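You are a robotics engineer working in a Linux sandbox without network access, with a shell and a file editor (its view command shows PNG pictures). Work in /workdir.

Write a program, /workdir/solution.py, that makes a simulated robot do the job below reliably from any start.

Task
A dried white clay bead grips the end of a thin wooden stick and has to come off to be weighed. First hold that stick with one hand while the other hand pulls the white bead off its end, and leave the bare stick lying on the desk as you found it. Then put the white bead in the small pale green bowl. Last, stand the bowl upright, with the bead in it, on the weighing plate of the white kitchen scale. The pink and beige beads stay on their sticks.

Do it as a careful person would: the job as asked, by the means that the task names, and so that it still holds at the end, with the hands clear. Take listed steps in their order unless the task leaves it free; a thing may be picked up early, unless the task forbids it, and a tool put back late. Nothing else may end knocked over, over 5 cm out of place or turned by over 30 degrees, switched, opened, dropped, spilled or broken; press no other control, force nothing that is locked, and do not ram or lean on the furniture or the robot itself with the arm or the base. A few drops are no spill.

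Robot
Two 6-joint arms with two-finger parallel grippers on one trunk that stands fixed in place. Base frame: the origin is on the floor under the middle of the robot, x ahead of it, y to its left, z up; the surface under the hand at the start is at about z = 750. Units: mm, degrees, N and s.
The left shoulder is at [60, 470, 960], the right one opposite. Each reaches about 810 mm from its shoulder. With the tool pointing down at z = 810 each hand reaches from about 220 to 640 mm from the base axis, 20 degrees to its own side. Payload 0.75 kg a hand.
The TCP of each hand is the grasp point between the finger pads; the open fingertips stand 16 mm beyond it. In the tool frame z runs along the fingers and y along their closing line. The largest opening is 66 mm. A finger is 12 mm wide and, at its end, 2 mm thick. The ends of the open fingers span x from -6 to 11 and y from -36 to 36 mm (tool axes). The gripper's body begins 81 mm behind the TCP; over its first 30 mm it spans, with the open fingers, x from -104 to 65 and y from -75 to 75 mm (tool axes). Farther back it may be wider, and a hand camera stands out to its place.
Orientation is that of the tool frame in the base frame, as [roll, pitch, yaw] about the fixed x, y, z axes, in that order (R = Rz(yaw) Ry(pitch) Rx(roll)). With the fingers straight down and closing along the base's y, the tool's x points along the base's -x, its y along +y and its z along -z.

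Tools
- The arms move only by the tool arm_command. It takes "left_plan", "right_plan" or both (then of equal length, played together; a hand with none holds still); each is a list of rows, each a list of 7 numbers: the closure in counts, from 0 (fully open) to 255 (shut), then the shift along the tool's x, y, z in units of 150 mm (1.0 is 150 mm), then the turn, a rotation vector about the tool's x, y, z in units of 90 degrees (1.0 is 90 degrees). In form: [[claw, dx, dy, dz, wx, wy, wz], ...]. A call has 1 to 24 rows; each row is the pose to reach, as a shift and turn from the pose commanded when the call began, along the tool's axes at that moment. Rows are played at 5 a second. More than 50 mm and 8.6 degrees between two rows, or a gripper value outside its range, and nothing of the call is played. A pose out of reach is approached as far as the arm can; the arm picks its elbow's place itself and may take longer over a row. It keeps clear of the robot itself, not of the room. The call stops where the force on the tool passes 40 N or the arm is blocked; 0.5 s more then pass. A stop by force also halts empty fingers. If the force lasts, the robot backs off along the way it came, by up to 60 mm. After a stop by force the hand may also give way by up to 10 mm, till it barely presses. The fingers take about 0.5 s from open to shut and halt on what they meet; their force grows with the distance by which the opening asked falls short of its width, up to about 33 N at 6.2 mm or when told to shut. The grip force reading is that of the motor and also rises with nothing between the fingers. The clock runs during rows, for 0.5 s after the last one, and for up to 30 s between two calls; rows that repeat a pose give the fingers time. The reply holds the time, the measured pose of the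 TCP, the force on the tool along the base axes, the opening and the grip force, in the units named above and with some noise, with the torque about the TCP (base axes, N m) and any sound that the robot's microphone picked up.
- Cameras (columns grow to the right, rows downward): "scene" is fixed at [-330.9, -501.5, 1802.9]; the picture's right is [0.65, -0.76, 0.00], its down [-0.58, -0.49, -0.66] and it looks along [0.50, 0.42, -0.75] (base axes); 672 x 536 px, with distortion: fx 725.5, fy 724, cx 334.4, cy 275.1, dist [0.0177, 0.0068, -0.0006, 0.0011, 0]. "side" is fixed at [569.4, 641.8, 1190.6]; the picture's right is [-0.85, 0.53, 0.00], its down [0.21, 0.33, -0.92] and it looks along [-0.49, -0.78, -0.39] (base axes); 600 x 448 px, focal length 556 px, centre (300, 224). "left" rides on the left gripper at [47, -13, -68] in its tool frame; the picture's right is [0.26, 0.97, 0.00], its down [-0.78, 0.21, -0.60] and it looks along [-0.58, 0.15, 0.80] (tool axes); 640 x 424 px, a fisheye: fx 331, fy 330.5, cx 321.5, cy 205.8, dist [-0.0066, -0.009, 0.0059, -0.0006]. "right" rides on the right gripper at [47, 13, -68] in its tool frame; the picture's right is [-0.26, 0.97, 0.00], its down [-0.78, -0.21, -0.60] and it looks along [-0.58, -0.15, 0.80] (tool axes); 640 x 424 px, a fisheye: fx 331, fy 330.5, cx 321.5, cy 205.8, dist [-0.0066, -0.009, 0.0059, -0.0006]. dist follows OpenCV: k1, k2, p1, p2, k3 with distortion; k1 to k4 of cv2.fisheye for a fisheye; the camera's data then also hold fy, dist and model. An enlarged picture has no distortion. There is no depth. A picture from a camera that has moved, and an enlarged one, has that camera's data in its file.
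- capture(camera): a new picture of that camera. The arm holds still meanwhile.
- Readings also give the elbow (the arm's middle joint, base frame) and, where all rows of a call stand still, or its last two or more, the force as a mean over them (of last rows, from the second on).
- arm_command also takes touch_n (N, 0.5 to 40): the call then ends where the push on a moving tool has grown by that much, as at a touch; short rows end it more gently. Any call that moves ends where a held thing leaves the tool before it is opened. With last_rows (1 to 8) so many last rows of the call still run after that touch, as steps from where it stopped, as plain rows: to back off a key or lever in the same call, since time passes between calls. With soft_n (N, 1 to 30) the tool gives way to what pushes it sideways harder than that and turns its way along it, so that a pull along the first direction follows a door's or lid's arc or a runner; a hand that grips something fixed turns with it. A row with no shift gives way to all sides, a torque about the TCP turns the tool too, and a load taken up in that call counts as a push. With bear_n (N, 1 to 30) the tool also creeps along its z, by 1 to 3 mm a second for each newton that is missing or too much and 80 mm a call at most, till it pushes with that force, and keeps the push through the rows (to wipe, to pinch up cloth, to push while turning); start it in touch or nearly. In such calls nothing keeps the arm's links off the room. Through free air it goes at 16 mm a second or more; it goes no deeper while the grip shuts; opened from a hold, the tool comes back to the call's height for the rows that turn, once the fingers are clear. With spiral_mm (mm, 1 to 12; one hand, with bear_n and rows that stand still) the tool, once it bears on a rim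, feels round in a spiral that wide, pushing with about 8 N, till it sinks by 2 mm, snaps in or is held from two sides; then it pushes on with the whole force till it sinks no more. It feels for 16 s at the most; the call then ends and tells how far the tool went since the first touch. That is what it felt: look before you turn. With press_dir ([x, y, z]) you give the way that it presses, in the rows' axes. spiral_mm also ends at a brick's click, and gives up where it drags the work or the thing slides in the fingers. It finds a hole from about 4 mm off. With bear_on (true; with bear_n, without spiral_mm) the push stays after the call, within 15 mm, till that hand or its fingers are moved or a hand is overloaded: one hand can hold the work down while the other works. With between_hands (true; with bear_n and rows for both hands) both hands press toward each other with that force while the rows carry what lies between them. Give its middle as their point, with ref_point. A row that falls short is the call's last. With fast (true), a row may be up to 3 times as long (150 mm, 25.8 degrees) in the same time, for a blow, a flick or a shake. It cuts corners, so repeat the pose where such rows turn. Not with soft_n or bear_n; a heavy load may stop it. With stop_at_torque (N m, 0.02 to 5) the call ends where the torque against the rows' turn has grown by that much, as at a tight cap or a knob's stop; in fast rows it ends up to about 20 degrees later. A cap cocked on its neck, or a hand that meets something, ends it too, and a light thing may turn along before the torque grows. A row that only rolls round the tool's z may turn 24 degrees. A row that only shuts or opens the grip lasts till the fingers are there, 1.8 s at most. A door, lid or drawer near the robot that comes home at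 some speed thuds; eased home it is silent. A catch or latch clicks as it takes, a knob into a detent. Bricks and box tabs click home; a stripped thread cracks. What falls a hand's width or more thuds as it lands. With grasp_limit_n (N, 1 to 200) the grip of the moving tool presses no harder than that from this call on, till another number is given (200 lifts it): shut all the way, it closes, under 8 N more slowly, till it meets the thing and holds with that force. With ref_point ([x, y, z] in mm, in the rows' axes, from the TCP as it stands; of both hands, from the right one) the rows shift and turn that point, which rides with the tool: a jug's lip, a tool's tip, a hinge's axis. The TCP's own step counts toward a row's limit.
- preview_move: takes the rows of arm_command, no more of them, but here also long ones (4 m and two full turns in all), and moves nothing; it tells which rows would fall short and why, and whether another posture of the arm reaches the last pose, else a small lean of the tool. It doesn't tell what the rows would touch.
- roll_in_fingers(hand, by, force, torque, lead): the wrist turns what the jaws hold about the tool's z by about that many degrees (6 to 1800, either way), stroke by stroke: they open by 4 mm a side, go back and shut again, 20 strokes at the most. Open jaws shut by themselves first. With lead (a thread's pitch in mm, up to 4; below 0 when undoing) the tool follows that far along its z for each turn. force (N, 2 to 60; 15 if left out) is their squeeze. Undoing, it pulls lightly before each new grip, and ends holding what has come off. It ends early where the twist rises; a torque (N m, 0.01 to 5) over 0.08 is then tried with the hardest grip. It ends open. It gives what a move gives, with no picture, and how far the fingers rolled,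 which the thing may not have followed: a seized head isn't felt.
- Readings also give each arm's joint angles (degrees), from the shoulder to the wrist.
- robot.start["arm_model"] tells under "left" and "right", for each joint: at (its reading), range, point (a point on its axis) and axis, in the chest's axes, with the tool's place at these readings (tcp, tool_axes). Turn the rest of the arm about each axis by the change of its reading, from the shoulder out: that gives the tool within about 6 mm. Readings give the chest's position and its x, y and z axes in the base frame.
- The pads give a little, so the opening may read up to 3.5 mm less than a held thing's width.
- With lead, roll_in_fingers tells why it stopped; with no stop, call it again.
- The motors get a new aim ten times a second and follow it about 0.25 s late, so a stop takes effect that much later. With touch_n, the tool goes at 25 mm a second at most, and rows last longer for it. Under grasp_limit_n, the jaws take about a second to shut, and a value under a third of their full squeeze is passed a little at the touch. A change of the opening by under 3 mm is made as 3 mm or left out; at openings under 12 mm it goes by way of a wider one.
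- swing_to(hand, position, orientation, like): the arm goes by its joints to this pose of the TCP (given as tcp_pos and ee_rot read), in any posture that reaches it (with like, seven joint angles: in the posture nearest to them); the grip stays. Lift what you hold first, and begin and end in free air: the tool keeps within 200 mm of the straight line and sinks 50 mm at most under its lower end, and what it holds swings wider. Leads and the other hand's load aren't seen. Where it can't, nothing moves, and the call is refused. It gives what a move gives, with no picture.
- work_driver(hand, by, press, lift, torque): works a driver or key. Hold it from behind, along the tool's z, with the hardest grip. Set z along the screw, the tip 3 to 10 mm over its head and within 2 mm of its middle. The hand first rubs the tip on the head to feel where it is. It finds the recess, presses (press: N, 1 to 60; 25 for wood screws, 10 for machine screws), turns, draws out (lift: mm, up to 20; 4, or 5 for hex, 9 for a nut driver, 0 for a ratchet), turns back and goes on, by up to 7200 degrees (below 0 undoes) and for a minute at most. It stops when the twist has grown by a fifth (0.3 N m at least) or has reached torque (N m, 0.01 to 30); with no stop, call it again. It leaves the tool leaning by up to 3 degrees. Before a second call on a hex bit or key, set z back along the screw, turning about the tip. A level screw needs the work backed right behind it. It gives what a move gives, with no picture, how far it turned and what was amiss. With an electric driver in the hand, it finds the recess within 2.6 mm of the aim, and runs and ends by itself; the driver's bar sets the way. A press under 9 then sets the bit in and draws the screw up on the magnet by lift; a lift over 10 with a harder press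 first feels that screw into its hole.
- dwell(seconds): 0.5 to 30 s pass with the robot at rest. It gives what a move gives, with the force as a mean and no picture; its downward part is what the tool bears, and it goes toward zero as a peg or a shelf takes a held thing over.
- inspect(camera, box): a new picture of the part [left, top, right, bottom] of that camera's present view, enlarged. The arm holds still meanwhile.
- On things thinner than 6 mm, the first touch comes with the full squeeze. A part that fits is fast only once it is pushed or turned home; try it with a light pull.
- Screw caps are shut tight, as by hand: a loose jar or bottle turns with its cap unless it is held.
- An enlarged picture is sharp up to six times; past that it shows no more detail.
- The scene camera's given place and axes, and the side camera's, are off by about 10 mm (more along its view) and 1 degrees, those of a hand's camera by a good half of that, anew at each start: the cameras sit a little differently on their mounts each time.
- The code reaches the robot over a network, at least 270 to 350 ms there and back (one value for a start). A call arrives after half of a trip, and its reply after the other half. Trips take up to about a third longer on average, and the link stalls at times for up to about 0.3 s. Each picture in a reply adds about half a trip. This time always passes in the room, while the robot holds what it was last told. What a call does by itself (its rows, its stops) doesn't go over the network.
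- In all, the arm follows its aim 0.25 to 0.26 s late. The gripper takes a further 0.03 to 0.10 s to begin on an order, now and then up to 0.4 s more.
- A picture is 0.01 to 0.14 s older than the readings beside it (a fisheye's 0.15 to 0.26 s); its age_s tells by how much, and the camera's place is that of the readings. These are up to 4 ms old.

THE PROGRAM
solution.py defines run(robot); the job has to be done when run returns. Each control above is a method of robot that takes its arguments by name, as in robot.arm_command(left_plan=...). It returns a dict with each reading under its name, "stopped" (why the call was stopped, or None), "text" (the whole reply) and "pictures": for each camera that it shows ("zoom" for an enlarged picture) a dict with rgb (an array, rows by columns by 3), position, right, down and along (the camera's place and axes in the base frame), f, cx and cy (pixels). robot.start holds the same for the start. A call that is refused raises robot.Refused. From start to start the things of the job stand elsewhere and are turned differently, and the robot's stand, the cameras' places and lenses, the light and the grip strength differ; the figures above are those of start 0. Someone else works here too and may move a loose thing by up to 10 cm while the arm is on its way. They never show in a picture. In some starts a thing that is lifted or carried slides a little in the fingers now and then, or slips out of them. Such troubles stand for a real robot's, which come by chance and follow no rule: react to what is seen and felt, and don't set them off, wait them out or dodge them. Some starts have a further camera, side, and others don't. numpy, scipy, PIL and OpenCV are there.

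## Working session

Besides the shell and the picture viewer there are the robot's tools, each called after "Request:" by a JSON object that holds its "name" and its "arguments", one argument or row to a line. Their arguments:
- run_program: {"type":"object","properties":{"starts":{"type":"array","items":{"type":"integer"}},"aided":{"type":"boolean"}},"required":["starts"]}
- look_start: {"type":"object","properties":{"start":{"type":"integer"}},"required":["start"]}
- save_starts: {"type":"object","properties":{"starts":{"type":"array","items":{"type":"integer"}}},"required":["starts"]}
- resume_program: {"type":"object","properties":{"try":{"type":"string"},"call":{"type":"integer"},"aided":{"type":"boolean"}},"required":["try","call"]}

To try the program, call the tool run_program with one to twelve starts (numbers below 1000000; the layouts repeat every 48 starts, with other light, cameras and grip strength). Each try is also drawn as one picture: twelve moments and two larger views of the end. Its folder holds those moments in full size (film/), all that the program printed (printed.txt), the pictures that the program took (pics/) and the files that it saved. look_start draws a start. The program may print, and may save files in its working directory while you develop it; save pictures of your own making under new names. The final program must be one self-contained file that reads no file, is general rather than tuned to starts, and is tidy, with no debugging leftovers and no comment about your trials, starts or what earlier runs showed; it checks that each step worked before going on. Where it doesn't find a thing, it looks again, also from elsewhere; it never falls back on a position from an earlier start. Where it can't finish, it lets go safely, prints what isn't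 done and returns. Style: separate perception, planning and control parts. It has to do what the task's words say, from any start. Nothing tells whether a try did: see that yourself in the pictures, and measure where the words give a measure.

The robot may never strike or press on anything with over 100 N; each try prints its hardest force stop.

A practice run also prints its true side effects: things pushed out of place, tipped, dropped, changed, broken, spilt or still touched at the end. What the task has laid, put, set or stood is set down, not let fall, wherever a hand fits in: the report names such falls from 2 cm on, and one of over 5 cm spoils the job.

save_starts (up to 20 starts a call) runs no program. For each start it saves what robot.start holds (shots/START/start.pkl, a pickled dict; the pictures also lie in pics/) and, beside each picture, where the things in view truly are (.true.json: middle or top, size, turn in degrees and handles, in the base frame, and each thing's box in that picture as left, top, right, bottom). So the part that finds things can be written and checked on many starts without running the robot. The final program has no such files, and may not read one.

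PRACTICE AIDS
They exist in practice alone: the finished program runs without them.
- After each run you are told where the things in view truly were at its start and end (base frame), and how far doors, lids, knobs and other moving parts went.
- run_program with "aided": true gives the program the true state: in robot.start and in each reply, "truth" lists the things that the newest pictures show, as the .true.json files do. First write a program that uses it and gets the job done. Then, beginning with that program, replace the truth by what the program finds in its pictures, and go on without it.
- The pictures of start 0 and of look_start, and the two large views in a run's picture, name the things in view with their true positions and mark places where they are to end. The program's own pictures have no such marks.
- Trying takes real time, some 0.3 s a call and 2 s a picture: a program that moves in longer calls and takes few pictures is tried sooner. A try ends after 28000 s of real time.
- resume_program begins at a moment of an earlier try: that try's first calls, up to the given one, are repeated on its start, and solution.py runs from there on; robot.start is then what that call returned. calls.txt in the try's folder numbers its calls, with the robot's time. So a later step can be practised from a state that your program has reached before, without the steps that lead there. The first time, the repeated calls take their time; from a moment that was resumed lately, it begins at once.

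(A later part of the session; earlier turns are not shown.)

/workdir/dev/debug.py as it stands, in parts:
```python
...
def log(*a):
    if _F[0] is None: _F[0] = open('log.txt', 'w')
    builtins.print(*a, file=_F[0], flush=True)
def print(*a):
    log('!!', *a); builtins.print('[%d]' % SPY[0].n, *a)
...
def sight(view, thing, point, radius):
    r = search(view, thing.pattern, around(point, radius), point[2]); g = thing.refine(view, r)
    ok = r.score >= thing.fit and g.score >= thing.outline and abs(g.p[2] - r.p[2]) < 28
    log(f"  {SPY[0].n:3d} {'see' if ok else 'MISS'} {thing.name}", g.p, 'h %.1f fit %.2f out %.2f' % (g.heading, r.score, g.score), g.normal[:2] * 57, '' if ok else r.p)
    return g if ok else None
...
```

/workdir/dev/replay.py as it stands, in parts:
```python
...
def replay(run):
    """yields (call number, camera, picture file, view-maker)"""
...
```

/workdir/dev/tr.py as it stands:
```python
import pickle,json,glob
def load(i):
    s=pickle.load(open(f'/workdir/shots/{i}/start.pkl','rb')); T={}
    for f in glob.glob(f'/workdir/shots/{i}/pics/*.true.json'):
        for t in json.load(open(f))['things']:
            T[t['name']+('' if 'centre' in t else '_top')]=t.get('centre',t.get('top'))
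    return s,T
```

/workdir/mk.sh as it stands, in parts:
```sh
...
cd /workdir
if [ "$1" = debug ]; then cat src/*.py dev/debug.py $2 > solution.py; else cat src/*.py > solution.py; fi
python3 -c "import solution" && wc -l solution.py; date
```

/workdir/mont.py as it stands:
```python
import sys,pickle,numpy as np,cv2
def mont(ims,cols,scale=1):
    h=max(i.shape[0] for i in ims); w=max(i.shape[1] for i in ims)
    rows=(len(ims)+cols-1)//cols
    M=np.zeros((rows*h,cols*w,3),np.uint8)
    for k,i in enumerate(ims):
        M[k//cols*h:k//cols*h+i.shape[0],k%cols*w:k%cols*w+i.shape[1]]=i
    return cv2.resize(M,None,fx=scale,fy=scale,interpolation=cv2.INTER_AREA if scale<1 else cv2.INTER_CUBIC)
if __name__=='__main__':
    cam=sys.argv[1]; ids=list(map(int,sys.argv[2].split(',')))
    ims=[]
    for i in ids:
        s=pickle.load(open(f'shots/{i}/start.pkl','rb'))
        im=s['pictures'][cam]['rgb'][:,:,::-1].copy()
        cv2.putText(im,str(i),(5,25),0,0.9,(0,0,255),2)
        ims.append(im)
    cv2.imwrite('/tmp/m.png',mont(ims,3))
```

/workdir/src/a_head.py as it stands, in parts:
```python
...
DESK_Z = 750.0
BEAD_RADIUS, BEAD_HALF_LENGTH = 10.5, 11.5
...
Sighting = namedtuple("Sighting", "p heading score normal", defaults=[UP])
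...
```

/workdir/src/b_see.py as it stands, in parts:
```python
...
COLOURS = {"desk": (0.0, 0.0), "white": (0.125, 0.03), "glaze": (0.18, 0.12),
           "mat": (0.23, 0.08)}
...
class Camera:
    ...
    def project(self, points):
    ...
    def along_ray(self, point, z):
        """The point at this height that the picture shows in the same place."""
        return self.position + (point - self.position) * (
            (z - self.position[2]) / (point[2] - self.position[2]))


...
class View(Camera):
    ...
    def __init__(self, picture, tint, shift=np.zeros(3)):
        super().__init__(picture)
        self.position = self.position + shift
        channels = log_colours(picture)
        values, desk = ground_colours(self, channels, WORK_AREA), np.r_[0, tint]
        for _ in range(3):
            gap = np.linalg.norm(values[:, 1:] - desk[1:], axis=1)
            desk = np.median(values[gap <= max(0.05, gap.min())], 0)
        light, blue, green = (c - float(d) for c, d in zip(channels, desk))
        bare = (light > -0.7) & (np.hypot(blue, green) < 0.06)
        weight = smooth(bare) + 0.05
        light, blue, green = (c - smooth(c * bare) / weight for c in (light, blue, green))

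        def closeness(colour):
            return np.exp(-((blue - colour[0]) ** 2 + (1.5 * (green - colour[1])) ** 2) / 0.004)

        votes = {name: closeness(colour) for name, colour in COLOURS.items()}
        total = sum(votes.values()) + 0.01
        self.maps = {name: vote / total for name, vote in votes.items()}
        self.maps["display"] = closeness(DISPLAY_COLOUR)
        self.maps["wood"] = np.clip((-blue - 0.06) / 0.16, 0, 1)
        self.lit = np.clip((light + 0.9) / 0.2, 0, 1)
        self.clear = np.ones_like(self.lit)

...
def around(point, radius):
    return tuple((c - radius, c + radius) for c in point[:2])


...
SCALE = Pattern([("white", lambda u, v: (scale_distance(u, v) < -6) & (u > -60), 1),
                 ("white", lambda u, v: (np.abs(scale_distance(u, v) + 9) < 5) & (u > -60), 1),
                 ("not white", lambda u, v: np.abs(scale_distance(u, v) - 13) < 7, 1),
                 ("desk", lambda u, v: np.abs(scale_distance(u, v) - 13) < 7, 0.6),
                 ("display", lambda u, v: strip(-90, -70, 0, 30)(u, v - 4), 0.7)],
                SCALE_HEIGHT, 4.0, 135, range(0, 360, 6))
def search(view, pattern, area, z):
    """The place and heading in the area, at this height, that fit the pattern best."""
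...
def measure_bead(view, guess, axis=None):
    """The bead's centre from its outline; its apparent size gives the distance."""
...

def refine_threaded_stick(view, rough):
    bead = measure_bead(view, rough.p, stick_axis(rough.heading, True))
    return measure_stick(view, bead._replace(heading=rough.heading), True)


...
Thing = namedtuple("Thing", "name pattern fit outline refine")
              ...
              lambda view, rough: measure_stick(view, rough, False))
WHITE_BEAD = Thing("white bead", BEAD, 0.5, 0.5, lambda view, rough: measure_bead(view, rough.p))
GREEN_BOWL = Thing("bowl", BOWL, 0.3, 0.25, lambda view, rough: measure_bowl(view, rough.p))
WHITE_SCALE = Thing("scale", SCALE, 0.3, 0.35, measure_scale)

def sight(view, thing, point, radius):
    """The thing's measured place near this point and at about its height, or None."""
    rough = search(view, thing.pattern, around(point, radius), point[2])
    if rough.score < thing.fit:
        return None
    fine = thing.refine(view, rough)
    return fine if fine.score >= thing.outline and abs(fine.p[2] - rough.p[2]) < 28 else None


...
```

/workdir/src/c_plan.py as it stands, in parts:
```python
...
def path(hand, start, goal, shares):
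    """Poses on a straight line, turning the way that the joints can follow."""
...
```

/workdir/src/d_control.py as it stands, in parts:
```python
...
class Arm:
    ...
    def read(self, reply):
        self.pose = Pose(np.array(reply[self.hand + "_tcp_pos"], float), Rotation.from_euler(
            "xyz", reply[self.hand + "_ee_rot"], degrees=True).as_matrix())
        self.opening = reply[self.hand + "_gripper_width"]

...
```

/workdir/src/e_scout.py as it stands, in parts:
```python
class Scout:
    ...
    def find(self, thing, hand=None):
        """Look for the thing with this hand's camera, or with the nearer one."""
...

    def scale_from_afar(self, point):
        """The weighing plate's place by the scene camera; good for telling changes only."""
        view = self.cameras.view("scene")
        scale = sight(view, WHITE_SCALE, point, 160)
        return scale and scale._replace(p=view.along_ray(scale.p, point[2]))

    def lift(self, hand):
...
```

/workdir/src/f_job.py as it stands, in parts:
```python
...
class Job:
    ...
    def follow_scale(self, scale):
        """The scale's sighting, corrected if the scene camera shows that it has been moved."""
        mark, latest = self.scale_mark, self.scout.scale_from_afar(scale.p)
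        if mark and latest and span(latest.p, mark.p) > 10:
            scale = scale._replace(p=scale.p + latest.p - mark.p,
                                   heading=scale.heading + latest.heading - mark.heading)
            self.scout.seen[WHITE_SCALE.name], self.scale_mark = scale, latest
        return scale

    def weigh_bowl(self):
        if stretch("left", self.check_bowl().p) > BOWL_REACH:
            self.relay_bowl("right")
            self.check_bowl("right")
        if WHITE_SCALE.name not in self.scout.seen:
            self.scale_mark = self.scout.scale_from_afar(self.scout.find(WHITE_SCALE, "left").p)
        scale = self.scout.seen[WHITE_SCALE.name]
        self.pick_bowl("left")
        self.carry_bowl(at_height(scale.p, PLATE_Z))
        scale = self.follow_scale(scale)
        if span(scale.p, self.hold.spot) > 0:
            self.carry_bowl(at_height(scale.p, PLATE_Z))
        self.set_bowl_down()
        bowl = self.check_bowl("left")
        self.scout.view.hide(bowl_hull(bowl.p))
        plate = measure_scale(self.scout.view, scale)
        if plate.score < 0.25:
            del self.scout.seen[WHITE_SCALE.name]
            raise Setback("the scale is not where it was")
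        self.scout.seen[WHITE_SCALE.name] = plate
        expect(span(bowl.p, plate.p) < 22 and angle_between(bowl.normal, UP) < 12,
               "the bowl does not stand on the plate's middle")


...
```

```bash
cd /workdir; sed -n '/>> put_bead/,$p' runs/010_start2/log.txt | cut -c1-200 | head -120
```

```text
>> put_bead
   45 mv t=89 l [310.  336.9 934.4] e [ 0.  -1.5  4.4] F [12.1, -7.4, -0.3] w 65.8 q [-27 -88 114  -1  63   1]
   46 mv t=92 r [ 231.5 -220.5  822. ] e [1.6 0.5 3.4] F [8.0, 10.9, -5.5] w 16.5 q [ 56 -70 119   0  41 148]
   47 see bowl [ 236.1 -200.9  783.1] h 0.0 fit 0.52 out 0.39 [ 0.  -0.3] 
   48 mv t=94 r [ 236.9 -204.8  805.7] e [ 1.  -0.7 -0.4] F [-4.3, -9.0, 4.3] w 16.5 q [ 56 -65 116   0  39 150]
   49 mv t=96 r [ 235.7 -203.9  775.7] e [-0.2  0.2 -0.4] F [2.3, 1.5, 5.8] w 16.5 q [ 57 -60 116   0  34 150]
   50 measure_bowl [ 237.1 -202.1  782.5] d [ 1.  -1.1 -0.7] out 0.40 [-0.5 -0.7]
   51 grip right (30,) w 30.6 g 0.1
   52 mv t=100 r [ 236.4 -202.3  821.4] e [0.5 1.8 0.3] F [-1.2, -0.4, -10.5] w 30.6 q [ 57 -67 115   0  43 150]
   53 mv t=102 r [ 236.4 -202.8  835.5] e [ 0.  -0.5  0.5] F [-0.8, -1.6, -9.9] w 30.6 q [ 57 -69 114   0  45 149]
   54 grip right (66.0,) w 65.6 g 0.0
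   56 mv t=110 r [ 200.6 -253.1  949.7] e [-1.3  0.1  1.6] F [-0.3, 1.6, -9.0] w 65.6 q [ 57 -94 116   0  67   0]
   57 see bowl [ 232.3 -198.1  785.3] h 0.0 fit 0.66 out 0.91 [-0.1 -0. ] 
   57 see white bead [ 229.7 -200.4  752.6] h 0.0 fit 0.81 out 1.00 [0. 0.] 
>> weigh_bowl
   57 grip right (66.0,) w 65.6 g 0.0
   58 mv t=112 r [ 199.1 -251.5  948.4] e [ 0.3 -0.6 -1.9] F [-4.8, -9.6, -4.7] w 65.6 q [ 58 -93 116   0  67   0]
   59 see bowl [ 232.4 -198.2  785.1] h 0.0 fit 0.67 out 0.92 [ 0.4 -0.1] 
   59 see white bead [ 229.9 -200.7  752.1] h 0.0 fit 0.81 out 1.00 [0. 0.] 
>> relay_bowl right
   59 grip right (66.0,) w 65.6 g 0.0
   60 mv t=115 r [ 225.8 -165.4  914.1] e [ 0.6 -0.4 -0.9] F [-4.7, -10.9, 0.2] w 65.6 q [ 61 -74 102   0  62   0]
>> pick_bowl right
   62 mv t=118 r [ 266.1 -196.7  889.4] e [-1.  -0.8 -0.1] F [-9.7, -8.0, -0.2] w 65.6 q [ 45 -65  97  14  72 -51]
   63 see bowl [ 238.  -199.2  783.6] h 0.0 fit 0.64 out 0.81 [ 0.7 -0.8] 
   64 mv t=120 r [ 256.1 -183.5  835.8] e [ 0.4  0.2 -0.1] F [2.2, 1.6, 5.4] w 65.6 q [ 48 -59 100  16  62 -52]
   65 see bowl [ 238.9 -200.7  782.1] h 0.0 fit 0.58 out 0.70 [ 0.7 -1.8] 
   66 grip right (22,) w 21.6 g 0.1
   67 mv t=124 r [ 287.4 -198.3  810.7] e [-1.4  0.  -0.3] F [-9.9, -7.4, 4.1] w 21.6 q [ 42 -54  98  16  60 -58]
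   68 see bowl [ 238.6 -203.4  782.3] h 0.0 fit 0.46 out 0.43 [-0.5 -1.7] 
   69 mv t=126 r [ 279.  -198.3  781.8] e [0.7 1.8 0.1] F [3.9, 0.8, 6.4] w 21.6 q [ 44 -51 101  17  54 -58]
   70 grip right (0,) w 4.4 g 33.0
   71 mv t=130 r [ 278.7 -197.6  798.5] e [-0.3  0.7 -2.3] F [-1.0, -0.2, -10.7] w 4.4 q [ 44 -54 100  16  57 -57]
   72 measure_bowl [ 240.  -200.9  801.1] d [1.6 2.  2. ] out 0.33 [ 0.4 -0.6]
>> carry_bowl [ 255. -110.  750.]
   73 mv t=133 r [ 293.1 -102.2  799.6] e [ 0.5 -2.   0.8] F [-9.0, -13.2, 1.9] w 4.4 q [ 52 -41  77  14  68 -55]
   74 measure_bowl [ 255.9 -111.2  801.4] d [ 0.5  0.5 -0.5] out 0.33 [ 0.1 -0.5]
>> set_bowl_down
   75 mv t=135 r [ 292.6 -100.9  780.5] e [ 0.5 -0.2  2.1] F [0.7, -0.5, 10.3] w 4.4 q [ 52 -39  76  14  66 -56]
   76 mv t=136 r [ 292.8 -100.8  780.3] e [ 0.7 -0.1  4.9] F [5.0, 2.7, 12.0] w 4.4 q [ 52 -39  77  14  65 -56]
   78 grip right (18,) w 18.3 g 0.1
   79 mv t=142 r [306.2 -99.8 819.5] e [-0.2 -0.3 -3.9] F [-0.8, -0.3, -8.9] w 18.3 q [ 51 -42  72  13  73 -56]
   80 mv t=143 r [ 305.7 -100.4  833.4] e [-0.5 -0.6 -1.6] F [-1.4, 0.8, -9.0] w 18.3 q [ 51 -43  72  13  74 -55]
   81 grip right (66.0,) w 66.0 g 0.1
   82 mv t=148 r [ 225.  -166.2  951.2] e [-0.8 -0.9  4.1] F [6.9, 11.6, -0.9] w 66.0 q [ 62 -78  99   0  68   0]
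   83 see bowl [ 248.4 -106.1  784.4] h 0.0 fit 0.67 out 0.94 [-0.6 -0.1] 
   83 MISS white bead [ 265.4 -112.3  738.9] h 0.0 fit 0.72 out 1.00 [0. 0.] [ 257.9 -122.1  768.9]
!! While trying to stand the bowl on the scale: the bead is not in the bowl.
>> put_bead
>> fetch_bead
   83 grip right (66.0,) w 66.0 g 0.1
   84 mv t=149 r [ 219.1 -162.2  936. ] e [-0.5 -0.6  2.1] F [1.6, 0.5, 6.7] w 66.0 q [ 63 -76 100   0  66   0]
   85 see white bead [ 265.8 -113.4  741.5] h 0.0 fit 0.72 out 0.89 [0. 0.] 
   85 grip right (66.0,) w 66.0 g 0.0
   86 mv t=151 r [ 218.8 -161.2  948.7] e [-0.8  0.4 -0.7] F [-0.2, 1.5, -8.6] w 66.0 q [ 63 -77  99   0  69   0]
   87 see bowl [ 248.7 -106.   784.1] h 0.0 fit 0.67 out 0.91 [-0.2 -0.3] 
>> weigh_bowl
   87 grip right (66.0,) w 66.0 g 0.0
   88 mv t=153 r [ 219.4 -161.3  949.7] e [-0.5  0.2  0.6] F [0.3, 1.0, -9.2] w 66.0 q [ 63 -77  99   0  69   0]
   89 see bowl [ 248.6 -105.9  784.3] h 0.0 fit 0.67 out 0.92 [-0.3 -0.1] 
   89 MISS white bead [ 266.7 -112.6  738.2] h 0.0 fit 0.73 out 1.00 [0. 0.] [ 258.1 -121.9  768.8]
!! While trying to stand the bowl on the scale: the bead is not in the bowl.
>> put_bead
>> fetch_bead
   89 grip right (66.0,) w 66.0 g 0.0
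   90 mv t=155 r [ 221.7 -160.7  933.2] e [ 1.9  0.7 -0.6] F [-0.4, 2.1, 6.4] w 66.0 q [ 62 -76 100   0  66   0]
   91 see white bead [ 265.1 -114.1  743.7] h 0.0 fit 0.74 out 0.99 [0. 0.] 
   91 grip right (66.0,) w 66.0 g 0.1
   92 mv t=157 r [ 221.2 -161.5  949.5] e [ 1.4 -0.1  0.2] F [0.8, -0.5, -9.9] w 66.0 q [ 62 -77  98   0  69   0]
   93 see bowl [ 248.2 -106.4  784.8] h 0.0 fit 0.67 out 0.96 [0.1 0.5] 
>> weigh_bowl
   93 grip right (66.0,) w 66.0 g 0.0
   94 mv t=159 r [ 219.9 -161.8  950.2] e [0.5 0.1 0.4] F [7.9, 12.5, 1.3] w 66.0 q [ 63 -77  98   0  69   0]
   95 see bowl [ 248.3 -105.8  784.3] h 0.0 fit 0.68 out 0.94 [-0.1 -0.1] 
   95 MISS white bead [ 265.7 -112.6  739.1] h 0.0 fit 0.74 out 1.00 [0. 0.] [ 257.8 -121.8  768.8]
!! While trying to stand the bowl on the scale: the bead is not in the bowl.
>> put_bead
>> fetch_bead
   95 grip right (66.0,) w 66.0 g 0.0
   96 mv t=161 r [ 219.2 -161.4  934.5] e [-0.4 -0.1  0.7] F [2.0, 0.6, 6.9] w 66.0 q [ 63 -76 100   0  66   0]
   97 see white bead [ 265.2 -114.4  744.7] h 0.0 fit 0.74 out 0.89 [0. 0.] 
   97 grip right (66.0,) w 66.0 g 0.1
   98 mv t=162 r [ 218.9 -161.1  947.9] e [-0.7  0.2 -1.4] F [0.3, 1.3, -9.9] w 66.0 q [ 63 -77  99   0  69   0]
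   99 see bowl [ 248.4 -105.9  784.2] h 0.0 fit 0.67 out 0.92 [-0.3 -0. ] 
>> weigh_bowl
   99 grip right (66.0,) w 66.0 g 0.0
  100 mv t=164 r [ 220.2 -161.4  949.5] e [0.5 0.  0.3] F [-0.8, 0.9, -8.4] w 66.0 q [ 63 -77  98   0  69   0]
  101 see bowl [ 248.5 -106.   784.3] h 0.0 fit 0.67 out 0.94 [-0.   0.1] 
  101 MISS white bead [ 266.1 -112.8  738.5] h 0.0 fit 0.74 out 1.00 [0. 0.] [ 258.  -122.   768.8]
!! While trying to stand the bowl on the scale: the bead is not in the bowl.
>> put_bead
>> fetch_bead
  101 grip right (66.0,) w 66.0 g 0.1
  102 mv t=166 r [ 219.6 -161.   933.6] e [-0.1  0.5 -0.2] F [0.1, 1.6, 6.4] w 66.0 q [ 63 -76 100   0  66   0]
  103 see white bead [ 265.6 -113.8  742.9] h 0.0 fit 0.73 out 0.93 [0. 0.] 
  103 grip right (66.0,) w 66.0 g 0.1
  104 mv t=168 r [ 219.6 -162.3  949.1] e [-0.1 -0.8 -0.2] F [0.0, 1.3, -8.6] w 66.0 q [ 63 -77  99   0  68   0]
  105 see bowl [ 248.6 -106.1  784.1] h 0.0 fit 0.67 out 0.92 [-0.  -0.1] 
>> weigh_bowl
  105 grip right (66.0,) w 66.0 g 0.0
  106 mv t=170 r [ 219.4 -160.9  948.6] e [-0.4  0.7 -0.5] F [-6.4, -11.4, -4.0] w 66.0 q [ 63 -77  98   0  69   0]
  107 see bowl [ 248.8 -106.   784.3] h 0.0 fit 0.67 out 0.92 [-0.3 -0.2] 
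  107 see white bead [ 265.6 -113.7  741.8] h 0.0 fit 0.74 out 1.00 [0. 0.] 
  109 mv t=174 r [ 311.1 -337.6  931.3] e [1.1 0.8 1.3] F [8.1, 5.4, 2.2] w 66.0 q [ 27 -87 114   1  63  -1]
  109 grip left (66.0,) w 65.8 g 0.0
  110 mv t=176 l [282.7 232.2 931.3] e [-0.7  2.4 -1.7] F [-8.6, 9.6, -3.7] w 65.8 q [-47 -79 105   0  65   0]
  111 see scale [321.6 206.5 766.5] h 5.4 fit 0.73 out 0.93 [0. 0.] 
  112 see scale [337.2 189.8 788.9] h 0.5 fit 0.31 out 0.75 [0. 0.] 
>> pick_bowl left
  113 mv t=181 l [268.7 -77.2 885.9] e [ 1.3  0.9 -3.2] F [-11.5, 25.7, -3.5] w 65.8 q [-64 -33  43 -15  71 -30]
  114 see bowl [ 251.8 -102.5  788.4] h 0.0 fit 0.71 out 1.00 [ 3.4 -0.1] 
  115 mv t=183 l [276.9 -92.5 838.7] e [ 0.9 -0.6 -0.5] F [3.0, -5.0, 5.9] w 65.8 q [-63 -29  45 -21  62 -25]
  116 see bowl [ 254.6 -104.2  788. ] h 0.0 fit 0.68 out 0.93 [ 4.2 -0.1] 
  117 grip left (22,) w 22.0 g 0.0
  118 mv t=187 l [284.3 -64.7 815.3] e [-0.  -1.7 -0.2] F [1.2, -5.9, 4.6] w 22.0 q [-61 -28  48 -21  64 -23]
  119 see bowl [ 258.1 -105.4  789. ] h 0.0 fit 0.66 out 0.74 [ 3.3 -0.5] 
  121 mv t=191 l [280.3 -73.3 787.3] e [-0.4 -0.6  0.3] F [-3.5, 7.4, 3.3] w 22.0 q [-62 -25  46 -21  62 -24]
  122 grip left (0,) w 4.4 g 32.7
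  124 mv t=196 l [279.6 -73.1 803.4] e [-0.7  0.2 -2.9] F [-2.5, 2.9, -8.8] w 4.4 q [-62 -26  45 -20  64 -24]
  125 measure_bowl [ 256.4 -103.2  806.7] d [-0.8  1.8  1.7] out 0.60 [2.  0.2]
```

```bash
cd /workdir; cat dev/lib.py | head -40; ls runs/010_start2/pics runs/010_start7/pics | tr '\n' ' '; python3 - <<'E'
import json,glob
for i in (0,2,7,20):
    t=json.load(open(glob.glob(f'shots/{i}/pics/*scene*.true.json')[0]))
    print(i, [(x['name'],x.get('size')) for x in (t if isinstance(t,list) else t['things'])])
E
```

```text
import sys,glob,pickle,json,time
sys.path[:0]=['/workdir','/workdir/dev']
for _f in sorted(glob.glob('/workdir/src/*.py')): exec(compile(open(_f).read(),_f,'exec'))
from mont import mont
from tr import load
np.set_printoptions(precision=1,suppress=True,linewidth=170)
def toolpose(r,h): return Pose(np.array(r[h+'_tcp_pos'],float),Rotation.from_euler('xyz',r[h+'_ee_rot'],degrees=True).as_matrix())
def dots(im,uv,col=(0,0,255),r=1):
    for u,v in np.reshape(uv,(-1,2)): cv2.circle(im,(int(round(u)),int(round(v))),r,col,-1)
def readpic(f):
    p=json.load(open(f[:-4]+'.json')); p['rgb']=cv2.imread(f)[:,:,::-1].copy(); return p
runs/010_start2/pics: 000_left.json 000_left.png 000_right.json 000_right.png 000_scene.json 000_scene.png 000_side.json 000_side.png 001_scene.json 001_scene.png 005_right.json 005_right.png 006_scene.json 006_scene.png 010_left.json 010_left.png 014_left.json 014_left.png 016_left.json 016_left.png 029_right.json 029_right.png 031_right.json 031_right.png 034_right.json 034_right.png 056_left.json 056_left.png 060_right.json 060_right.png 064_right.json 064_right.png 073_right.json 073_right.png 075_right.json 075_right.png 078_right.json 078_right.png 080_right.json 080_right.png 082_right.json 082_right.png 086_right.json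 086_right.png 091_right.json 091_right.png 093_right.json 093_right.png 104_right.json 104_right.png 106_right.json 106_right.png 108_right.json 108_right.png 111_right.json 111_right.png 113_right.json 113_right.png 115_right.json 115_right.png 117_right.json 117_right.png 119_right.json 119_right.png 122_right.json 122_right.png 124_right.json 124_right.png 126_right.json 126_right.png 128_right.json 128_right.png 130_right.json 130_right.png 131_scene.json 131_scene.png 134_left.json 134_left.png 135_scene.json 135_scene.png 137_left.json 137_left.png 139_left.json 139_left.png 143_left.json 143_left.png 149_left.json 149_left.png 153_left.json 153_left.png 155_left.json 155_left.png 158_left.json 158_left.png 159_scene.json 159_scene.png 168_left.json 168_left.png  runs/010_start7/pics: 000_left.json 000_left.png 000_right.json 000_right.png 000_scene.json 000_scene.png 000_side.json 000_side.png 001_scene.json 001_scene.png 005_right.json 005_right.png 006_scene.json 006_scene.png 010_left.json 010_left.png 014_left.json 014_left.png 016_left.json 016_left.png 029_right.json 029_right.png 031_right.json 031_right.png 034_right.json 034_right.png 052_left.json 052_left.png 056_right.json 056_right.png 060_right.json 060_right.png 069_right.json 069_right.png 071_right.json 071_right.png 074_right.json 074_right.png 076_right.json 076_right.png 078_right.json 078_right.png 082_right.json 082_right.png 087_right.json 087_right.png 089_right.json 089_right.png 099_right.json 099_right.png 100_scene.json 100_scene.png 103_left.json 103_left.png 104_scene.json 104_scene.png 106_left.json 106_left.png 108_left.json 108_left.png 114_left.json 114_left.png 123_left.json 123_left.png 128_left.json 128_left.png 130_left.json 130_left.png 134_left.json 134_left.png 135_scene.json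 135_scene.png 144_left.json 144_left.png 0 [('white bead stick', [4.0, 4.0, 79.0]), ('white clay bead', [21.0, 21.0, 23.0]), ('bead bowl', [41.0, 41.0]), ('bead bowl', [84.0, 82.0, 33.0]), ('kitchen scale pan', [96.0, 80.0]), ('tablet next key', None), ('tablet back key', None), ('tablet power key', None), ('white tablet', [200.0, 135.0, 7.0]), ('tablet holder', None), ('pointed clay offcut', None), ('kitchen scale tare button', None), ('tablet case stand', None), ('clay trimming', [10.0, 14.0, 1.0]), ('kitchen scale', [120.0, 160.0, 18.0]), ('lamp head', None)]
2 [('white bead stick', [4.0, 4.0, 79.0]), ('white clay bead', [21.0, 21.0, 23.0]), ('bead bowl', [41.0, 41.0]), ('bead bowl', [84.0, 82.0, 33.0]), ('kitchen scale pan', [96.0, 80.0]), ('tablet next key', None), ('tablet back key', None), ('lamp head', None), ('tablet power key', None), ('white tablet', [200.0, 135.0, 7.0]), ('kitchen scale tare button', None), ('tablet holder', None), ('steel detail rod', [148.0, 7.0, 7.0]), ('green modelling tool', [150.0, 18.0, 6.0]), ('kitchen scale', [120.0, 160.0, 18.0]), ('pink tablet case', [207.0, 142.0, 5.0])]
7 [('white bead stick', [4.0, 4.0, 79.0]), ('white clay bead', [21.0, 21.0, 23.0]), ('bead bowl', [41.0, 41.0]), ('bead bowl', [84.0, 82.0, 33.0]), ('kitchen scale pan', [96.0, 80.0]), ('tablet next key', None), ('tablet back key', None), ('lamp head', None), ('kitchen scale tare button', None), ('tablet power key', None), ('kitchen scale', [120.0, 160.0, 18.0]), ('white tablet', [200.0, 135.0, 7.0]), ('tablet holder', None), ('large display base', [80.0, 80.0, 12.0]), ('tablet case stand', None), ('turntable plate', None)]
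20 [('white bead stick', [4.0, 4.0, 79.0]), ('white clay bead', [21.0, 21.0, 23.0]), ('bead bowl', [41.0, 41.0]), ('bead bowl', [84.0, 82.0, 33.0]), ('kitchen scale pan', [96.0, 80.0]), ('kitchen scale', [120.0, 160.0, 18.0]), ('kitchen scale tare button', None), ('blue clay ball', None), ('clay trimming', [10.0, 14.0, 1.0]), ('green modelling tool', [150.0, 18.0, 6.0]), ('black clay ball', None), ('white work tile', [150.0, 150.0, 7.0]), ('pointed clay offcut', None), ('steel detail rod', [148.0, 7.0, 7.0]), ('tablet back key', None), ('pink clay ball', None)]
```

```bash
cd /workdir; python3 - <<'E'
import cv2,sys
sys.path.insert(0,'.')
from mont import mont
fs=['runs/010_start2/pics/104_right.png','runs/010_start2/pics/135_scene.png','runs/010_start7/pics/104_scene.png','runs/010_start7/pics/135_scene.png']
cv2.imwrite('/tmp/m.png',mont([cv2.imread(f) for f in fs],2,1.0))
E
```

```text
(no output)
```

View /tmp/m.png

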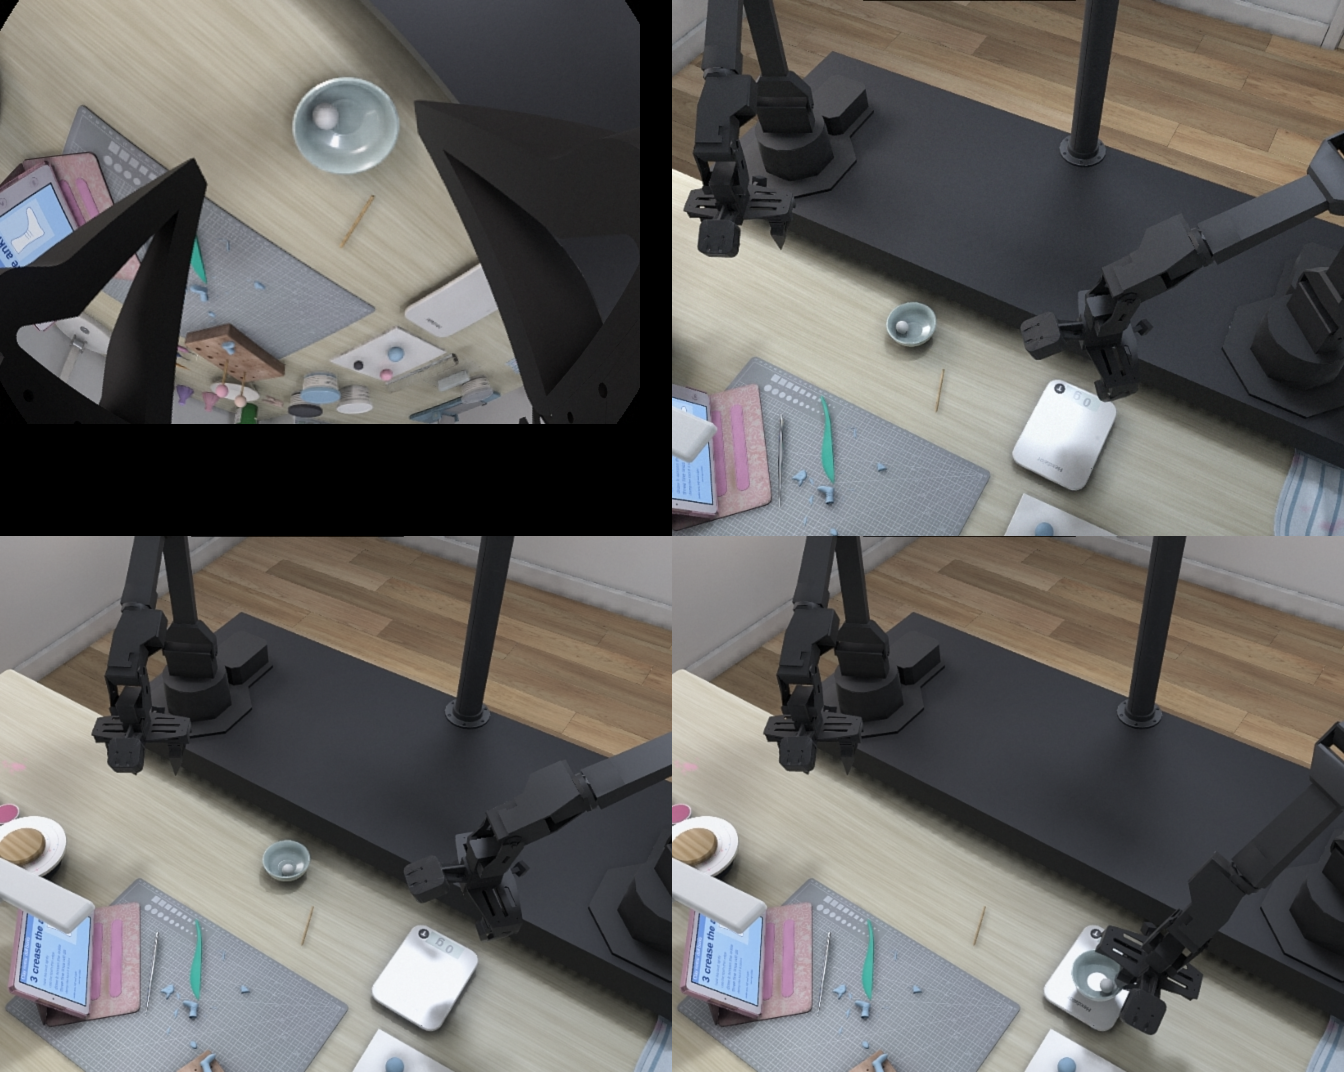

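```bash
cd /workdir; cat > /tmp/t3.py <<'E'
exec(open('/workdir/dev/replay.py').read())
ims=[]
for run,ns in (('runs/010_start2',(112,134)),('runs/010_start7',(84,111))):
    for n,cam,f,v,pic,arms in replay(run):
        if n in ns:
            uv=v.project(np.array([325,200,768.])).astype(int)
            print(run,n,pic['rgb'][uv[1],uv[0]],[ (k,round(float(m[uv[1],uv[0]]),2)) for k,m in v.maps.items()])
            sl=np.s_[max(uv[1]-90,0):uv[1]+90,uv[0]-90:uv[0]+90]
            for im in (pic['rgb'][:,:,::-1],)+tuple(cv2.cvtColor((v.maps[k]*v.lit*255).astype(np.uint8),cv2.COLOR_GRAY2BGR) for k in ('white','desk','display')):
                ims.append(np.ascontiguousarray(im[sl]))
cv2.imwrite('/tmp/m.png',mont(ims,4,1.4))
E
python3 /tmp/t3.py
```

```text
runs/010_start2 112 [223 230 240] [('desk', 0.04), ('white', 0.95), ('glaze', 0.0), ('mat', 0.0), ('display', 0.03), ('wood', 0.0)]
runs/010_start2 134 [127 145 151] [('desk', 0.0), ('white', 0.0), ('glaze', 0.89), ('mat', 0.1), ('display', 0.41), ('wood', 0.0)]
runs/010_start7 84 [244 247 249] [('desk', 0.45), ('white', 0.53), ('glaze', 0.0), ('mat', 0.0), ('display', 0.0), ('wood', 0.0)]
runs/010_start7 111 [244 247 249] [('desk', 0.29), ('white', 0.69), ('glaze', 0.0), ('mat', 0.0), ('display', 0.01), ('wood', 0.0)]
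```

View /tmp/m.png

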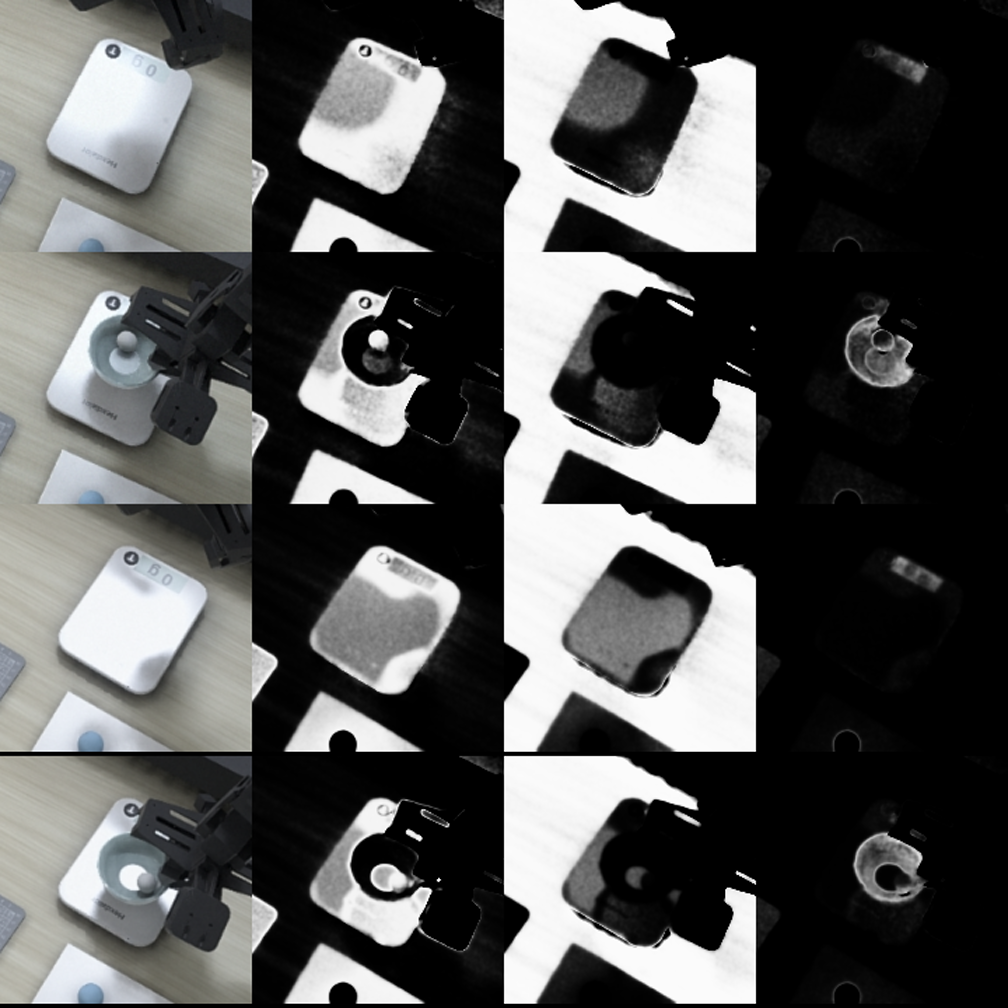

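```bash
cd /workdir; python3 - <<'E'
import re
def sub(f,a,b):
    s=open(f).read(); assert s.count(a)==1,(f,a,s.count(a)); open(f,'w').write(s.replace(a,b))
sub('src/b_see.py','''        votes = {name: closeness(colour) for name, colour in COLOURS.items()}
''','''        votes = {name: closeness(colour) for name, colour in COLOURS.items()}
        glare = np.clip((picture["rgb"].min(2).astype(np.float32) - 234) / 8, 0, 1)
        votes["white"] += 4 * glare
''')
sub('src/b_see.py','''    return fine if fine.score >= thing.outline and abs(fine.p[2] - rough.p[2]) < 28 else None
''','''    leeway = 15 + 0.13 * np.linalg.norm(rough.p - view.position)
    return fine if fine.score >= thing.outline and abs(fine.p[2] - rough.p[2]) < leeway else None


def track_scale(view, last):
    """The scale near its last sighting, even if its display is hidden, or None."""
    pattern = SCALE._replace(parts=SCALE.parts[:-1], headings=last.heading + np.arange(-42, 43, 6))
    scale = sight(view, WHITE_SCALE._replace(pattern=pattern), last.p, 110)
    return scale and scale._replace(p=view.along_ray(scale.p, last.p[2]))
''')
sub('src/b_see.py','''def refine_threaded_stick(view, rough):''','''def refine_bead(view, rough):
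    bead = measure_bead(view, rough.p)
    return bead._replace(p=view.along_ray(bead.p, max(bead.p[2], DESK_Z + BEAD_RADIUS)))


def refine_threaded_stick(view, rough):''')
sub('src/b_see.py','''0.5, 0.5, lambda view, rough: measure_bead(view, rough.p))''','''0.5, 0.5, refine_bead)''')
sub('src/b_see.py','''Thing("scale", SCALE, 0.3, 0.35, measure_scale)''','''Thing("scale", SCALE, 0.35, 0.35, measure_scale)''')
sub('src/e_scout.py','''    def scale_from_afar(self, point):
        """The weighing plate's place by the scene camera; good for telling changes only."""
        view = self.cameras.view("scene")
        scale = sight(view, WHITE_SCALE, point, 160)
        return scale and scale._replace(p=view.along_ray(scale.p, point[2]))
''','''    def scale_from_afar(self, last):
        """The weighing plate's place by the scene camera; good for telling changes only."""
        return last and track_scale(self.cameras.view("scene"), last)
''')
sub('src/f_job.py','''        mark, latest = self.scale_mark, self.scout.scale_from_afar(scale.p)
        if mark and latest and span''','''        mark, latest = self.scale_mark, self.scout.scale_from_afar(self.scale_mark)
        if latest and span''')
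sub('src/f_job.py','''self.scout.find(WHITE_SCALE, "left").p)''','''self.scout.find(WHITE_SCALE, "left"))''')
sub('dev/debug.py','''abs(g.p[2] - r.p[2]) < 28''','''abs(g.p[2] - r.p[2]) < 15 + 0.13 * np.linalg.norm(r.p - view.position)''')
E
cat > /tmp/t4.py <<'E'
exec(open('/workdir/dev/replay.py').read())
import re
from multiprocessing import Pool
def one(run):
    txt=open(run+'/log.txt').read()
    m=re.findall(r'(\d+) (?:see|MISS) scale \[(.*?)\] h (\S+)',txt)
    first=Sighting(np.array(m[0][1].split(),float),float(m[0][2]),1); ns=[int(x[0]) for x in m]
    out=[run]; last=first
    for n,cam,f,v,pic,arms in replay(run):
        if n==ns[0]:
            r=search(v,SCALE,around(first.p,120),768.); out.append('hand %.2f'%r.score)
        if n in ns[1:]:
            pattern = SCALE._replace(parts=SCALE.parts[:-1], headings=last.heading + np.arange(-42, 43, 6))
            r=search(v,pattern,around(last.p,110),last.p[2])
            s=track_scale(v,last); out.append('%d fit %.2f %s'%(n,r.score,s and '%s h%.1f out %.2f'%(s.p-last.p,s.heading,s.score)))
            if s: last=s
    return ' | '.join(out)
with Pool(8) as p:
    for o in p.map(one,sorted(glob.glob('runs/010*'))): print(o)
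E
nproc; python3 /tmp/t4.py
```

```text
2
runs/010_start1 | hand 0.73 | 66 fit 0.89 [ 4.2 34.9 -0. ] h-1.3 out 0.97 | 93 fit 0.39 [0.  0.2 0. ] h-1.6 out 0.82
runs/010_start12 | hand 0.75 | 94 fit 0.88 [ 3.1 14.4  0. ] h-1.3 out 0.78 | 118 fit 0.52 [ 0.1  0.4 -0. ] h-0.9 out 0.62
runs/010_start2 | hand 0.75 | 112 fit 0.80 [  6.2 -19.3   0. ] h0.3 out 0.80 | 134 fit 0.51 [ 0.7 -1.6  0. ] h-0.1 out 0.44
runs/010_start39 | hand 0.75 | 69 fit 0.70 [  3.3 -35.2   0. ] h-0.3 out 0.80 | 90 fit 0.43 [-1.6 -0.2  0. ] h-1.3 out 0.62
runs/010_start6 | hand 0.71 | 86 fit 0.86 [ 3.2 -9.9  0. ] h0.3 out 0.94 | 111 fit 0.53 [-0.1  0.1  0. ] h0.4 out 0.78
runs/010_start7 | hand 0.75 | 84 fit 0.81 [ -7.5 -10.7   0. ] h0.9 out 0.86 | 111 fit 0.52 [-1.8 -1.2  0. ] h1.4 out 0.48
runs/010_start8 | hand 0.67 | 88 fit 0.87 [  7.4 -30.5   0. ] h-0.5 out 0.76 | 114 fit 0.39 [-21.   -1.2   0. ] h0.5 out 0.48
runs/010_start9 | hand 0.72 | 86 fit 0.90 [ -5.  -31.1   0. ] h1.1 out 0.76 | 111 fit 0.50 [ 0.1 -0.3  0. ] h1.0 out 0.56
```

```bash
cd /workdir; cat > /tmp/t3.py <<'E'
exec(open('/workdir/dev/replay.py').read())
ims=[]
for run,ns in (('runs/010_start8',(88,113,114)),):
    for n,cam,f,v,pic,arms in replay(run):
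        if n in ns:
            uv=v.project(np.array([325,280,768.])).astype(int)
            sl=np.s_[max(uv[1]-90,0):uv[1]+90,uv[0]-90:uv[0]+90] if cam=='scene' else np.s_[:,:]
            for im in (pic['rgb'][:,:,::-1],)+tuple(cv2.cvtColor((v.maps[k]*v.lit*255).astype(np.uint8),cv2.COLOR_GRAY2BGR) for k in ('white','desk')):
                ims.append(cv2.resize(np.ascontiguousarray(im[sl]),(420,380)))
cv2.imwrite('/tmp/m.png',mont(ims,3,1))
E
python3 /tmp/t3.py
```

```text
(no output)
```

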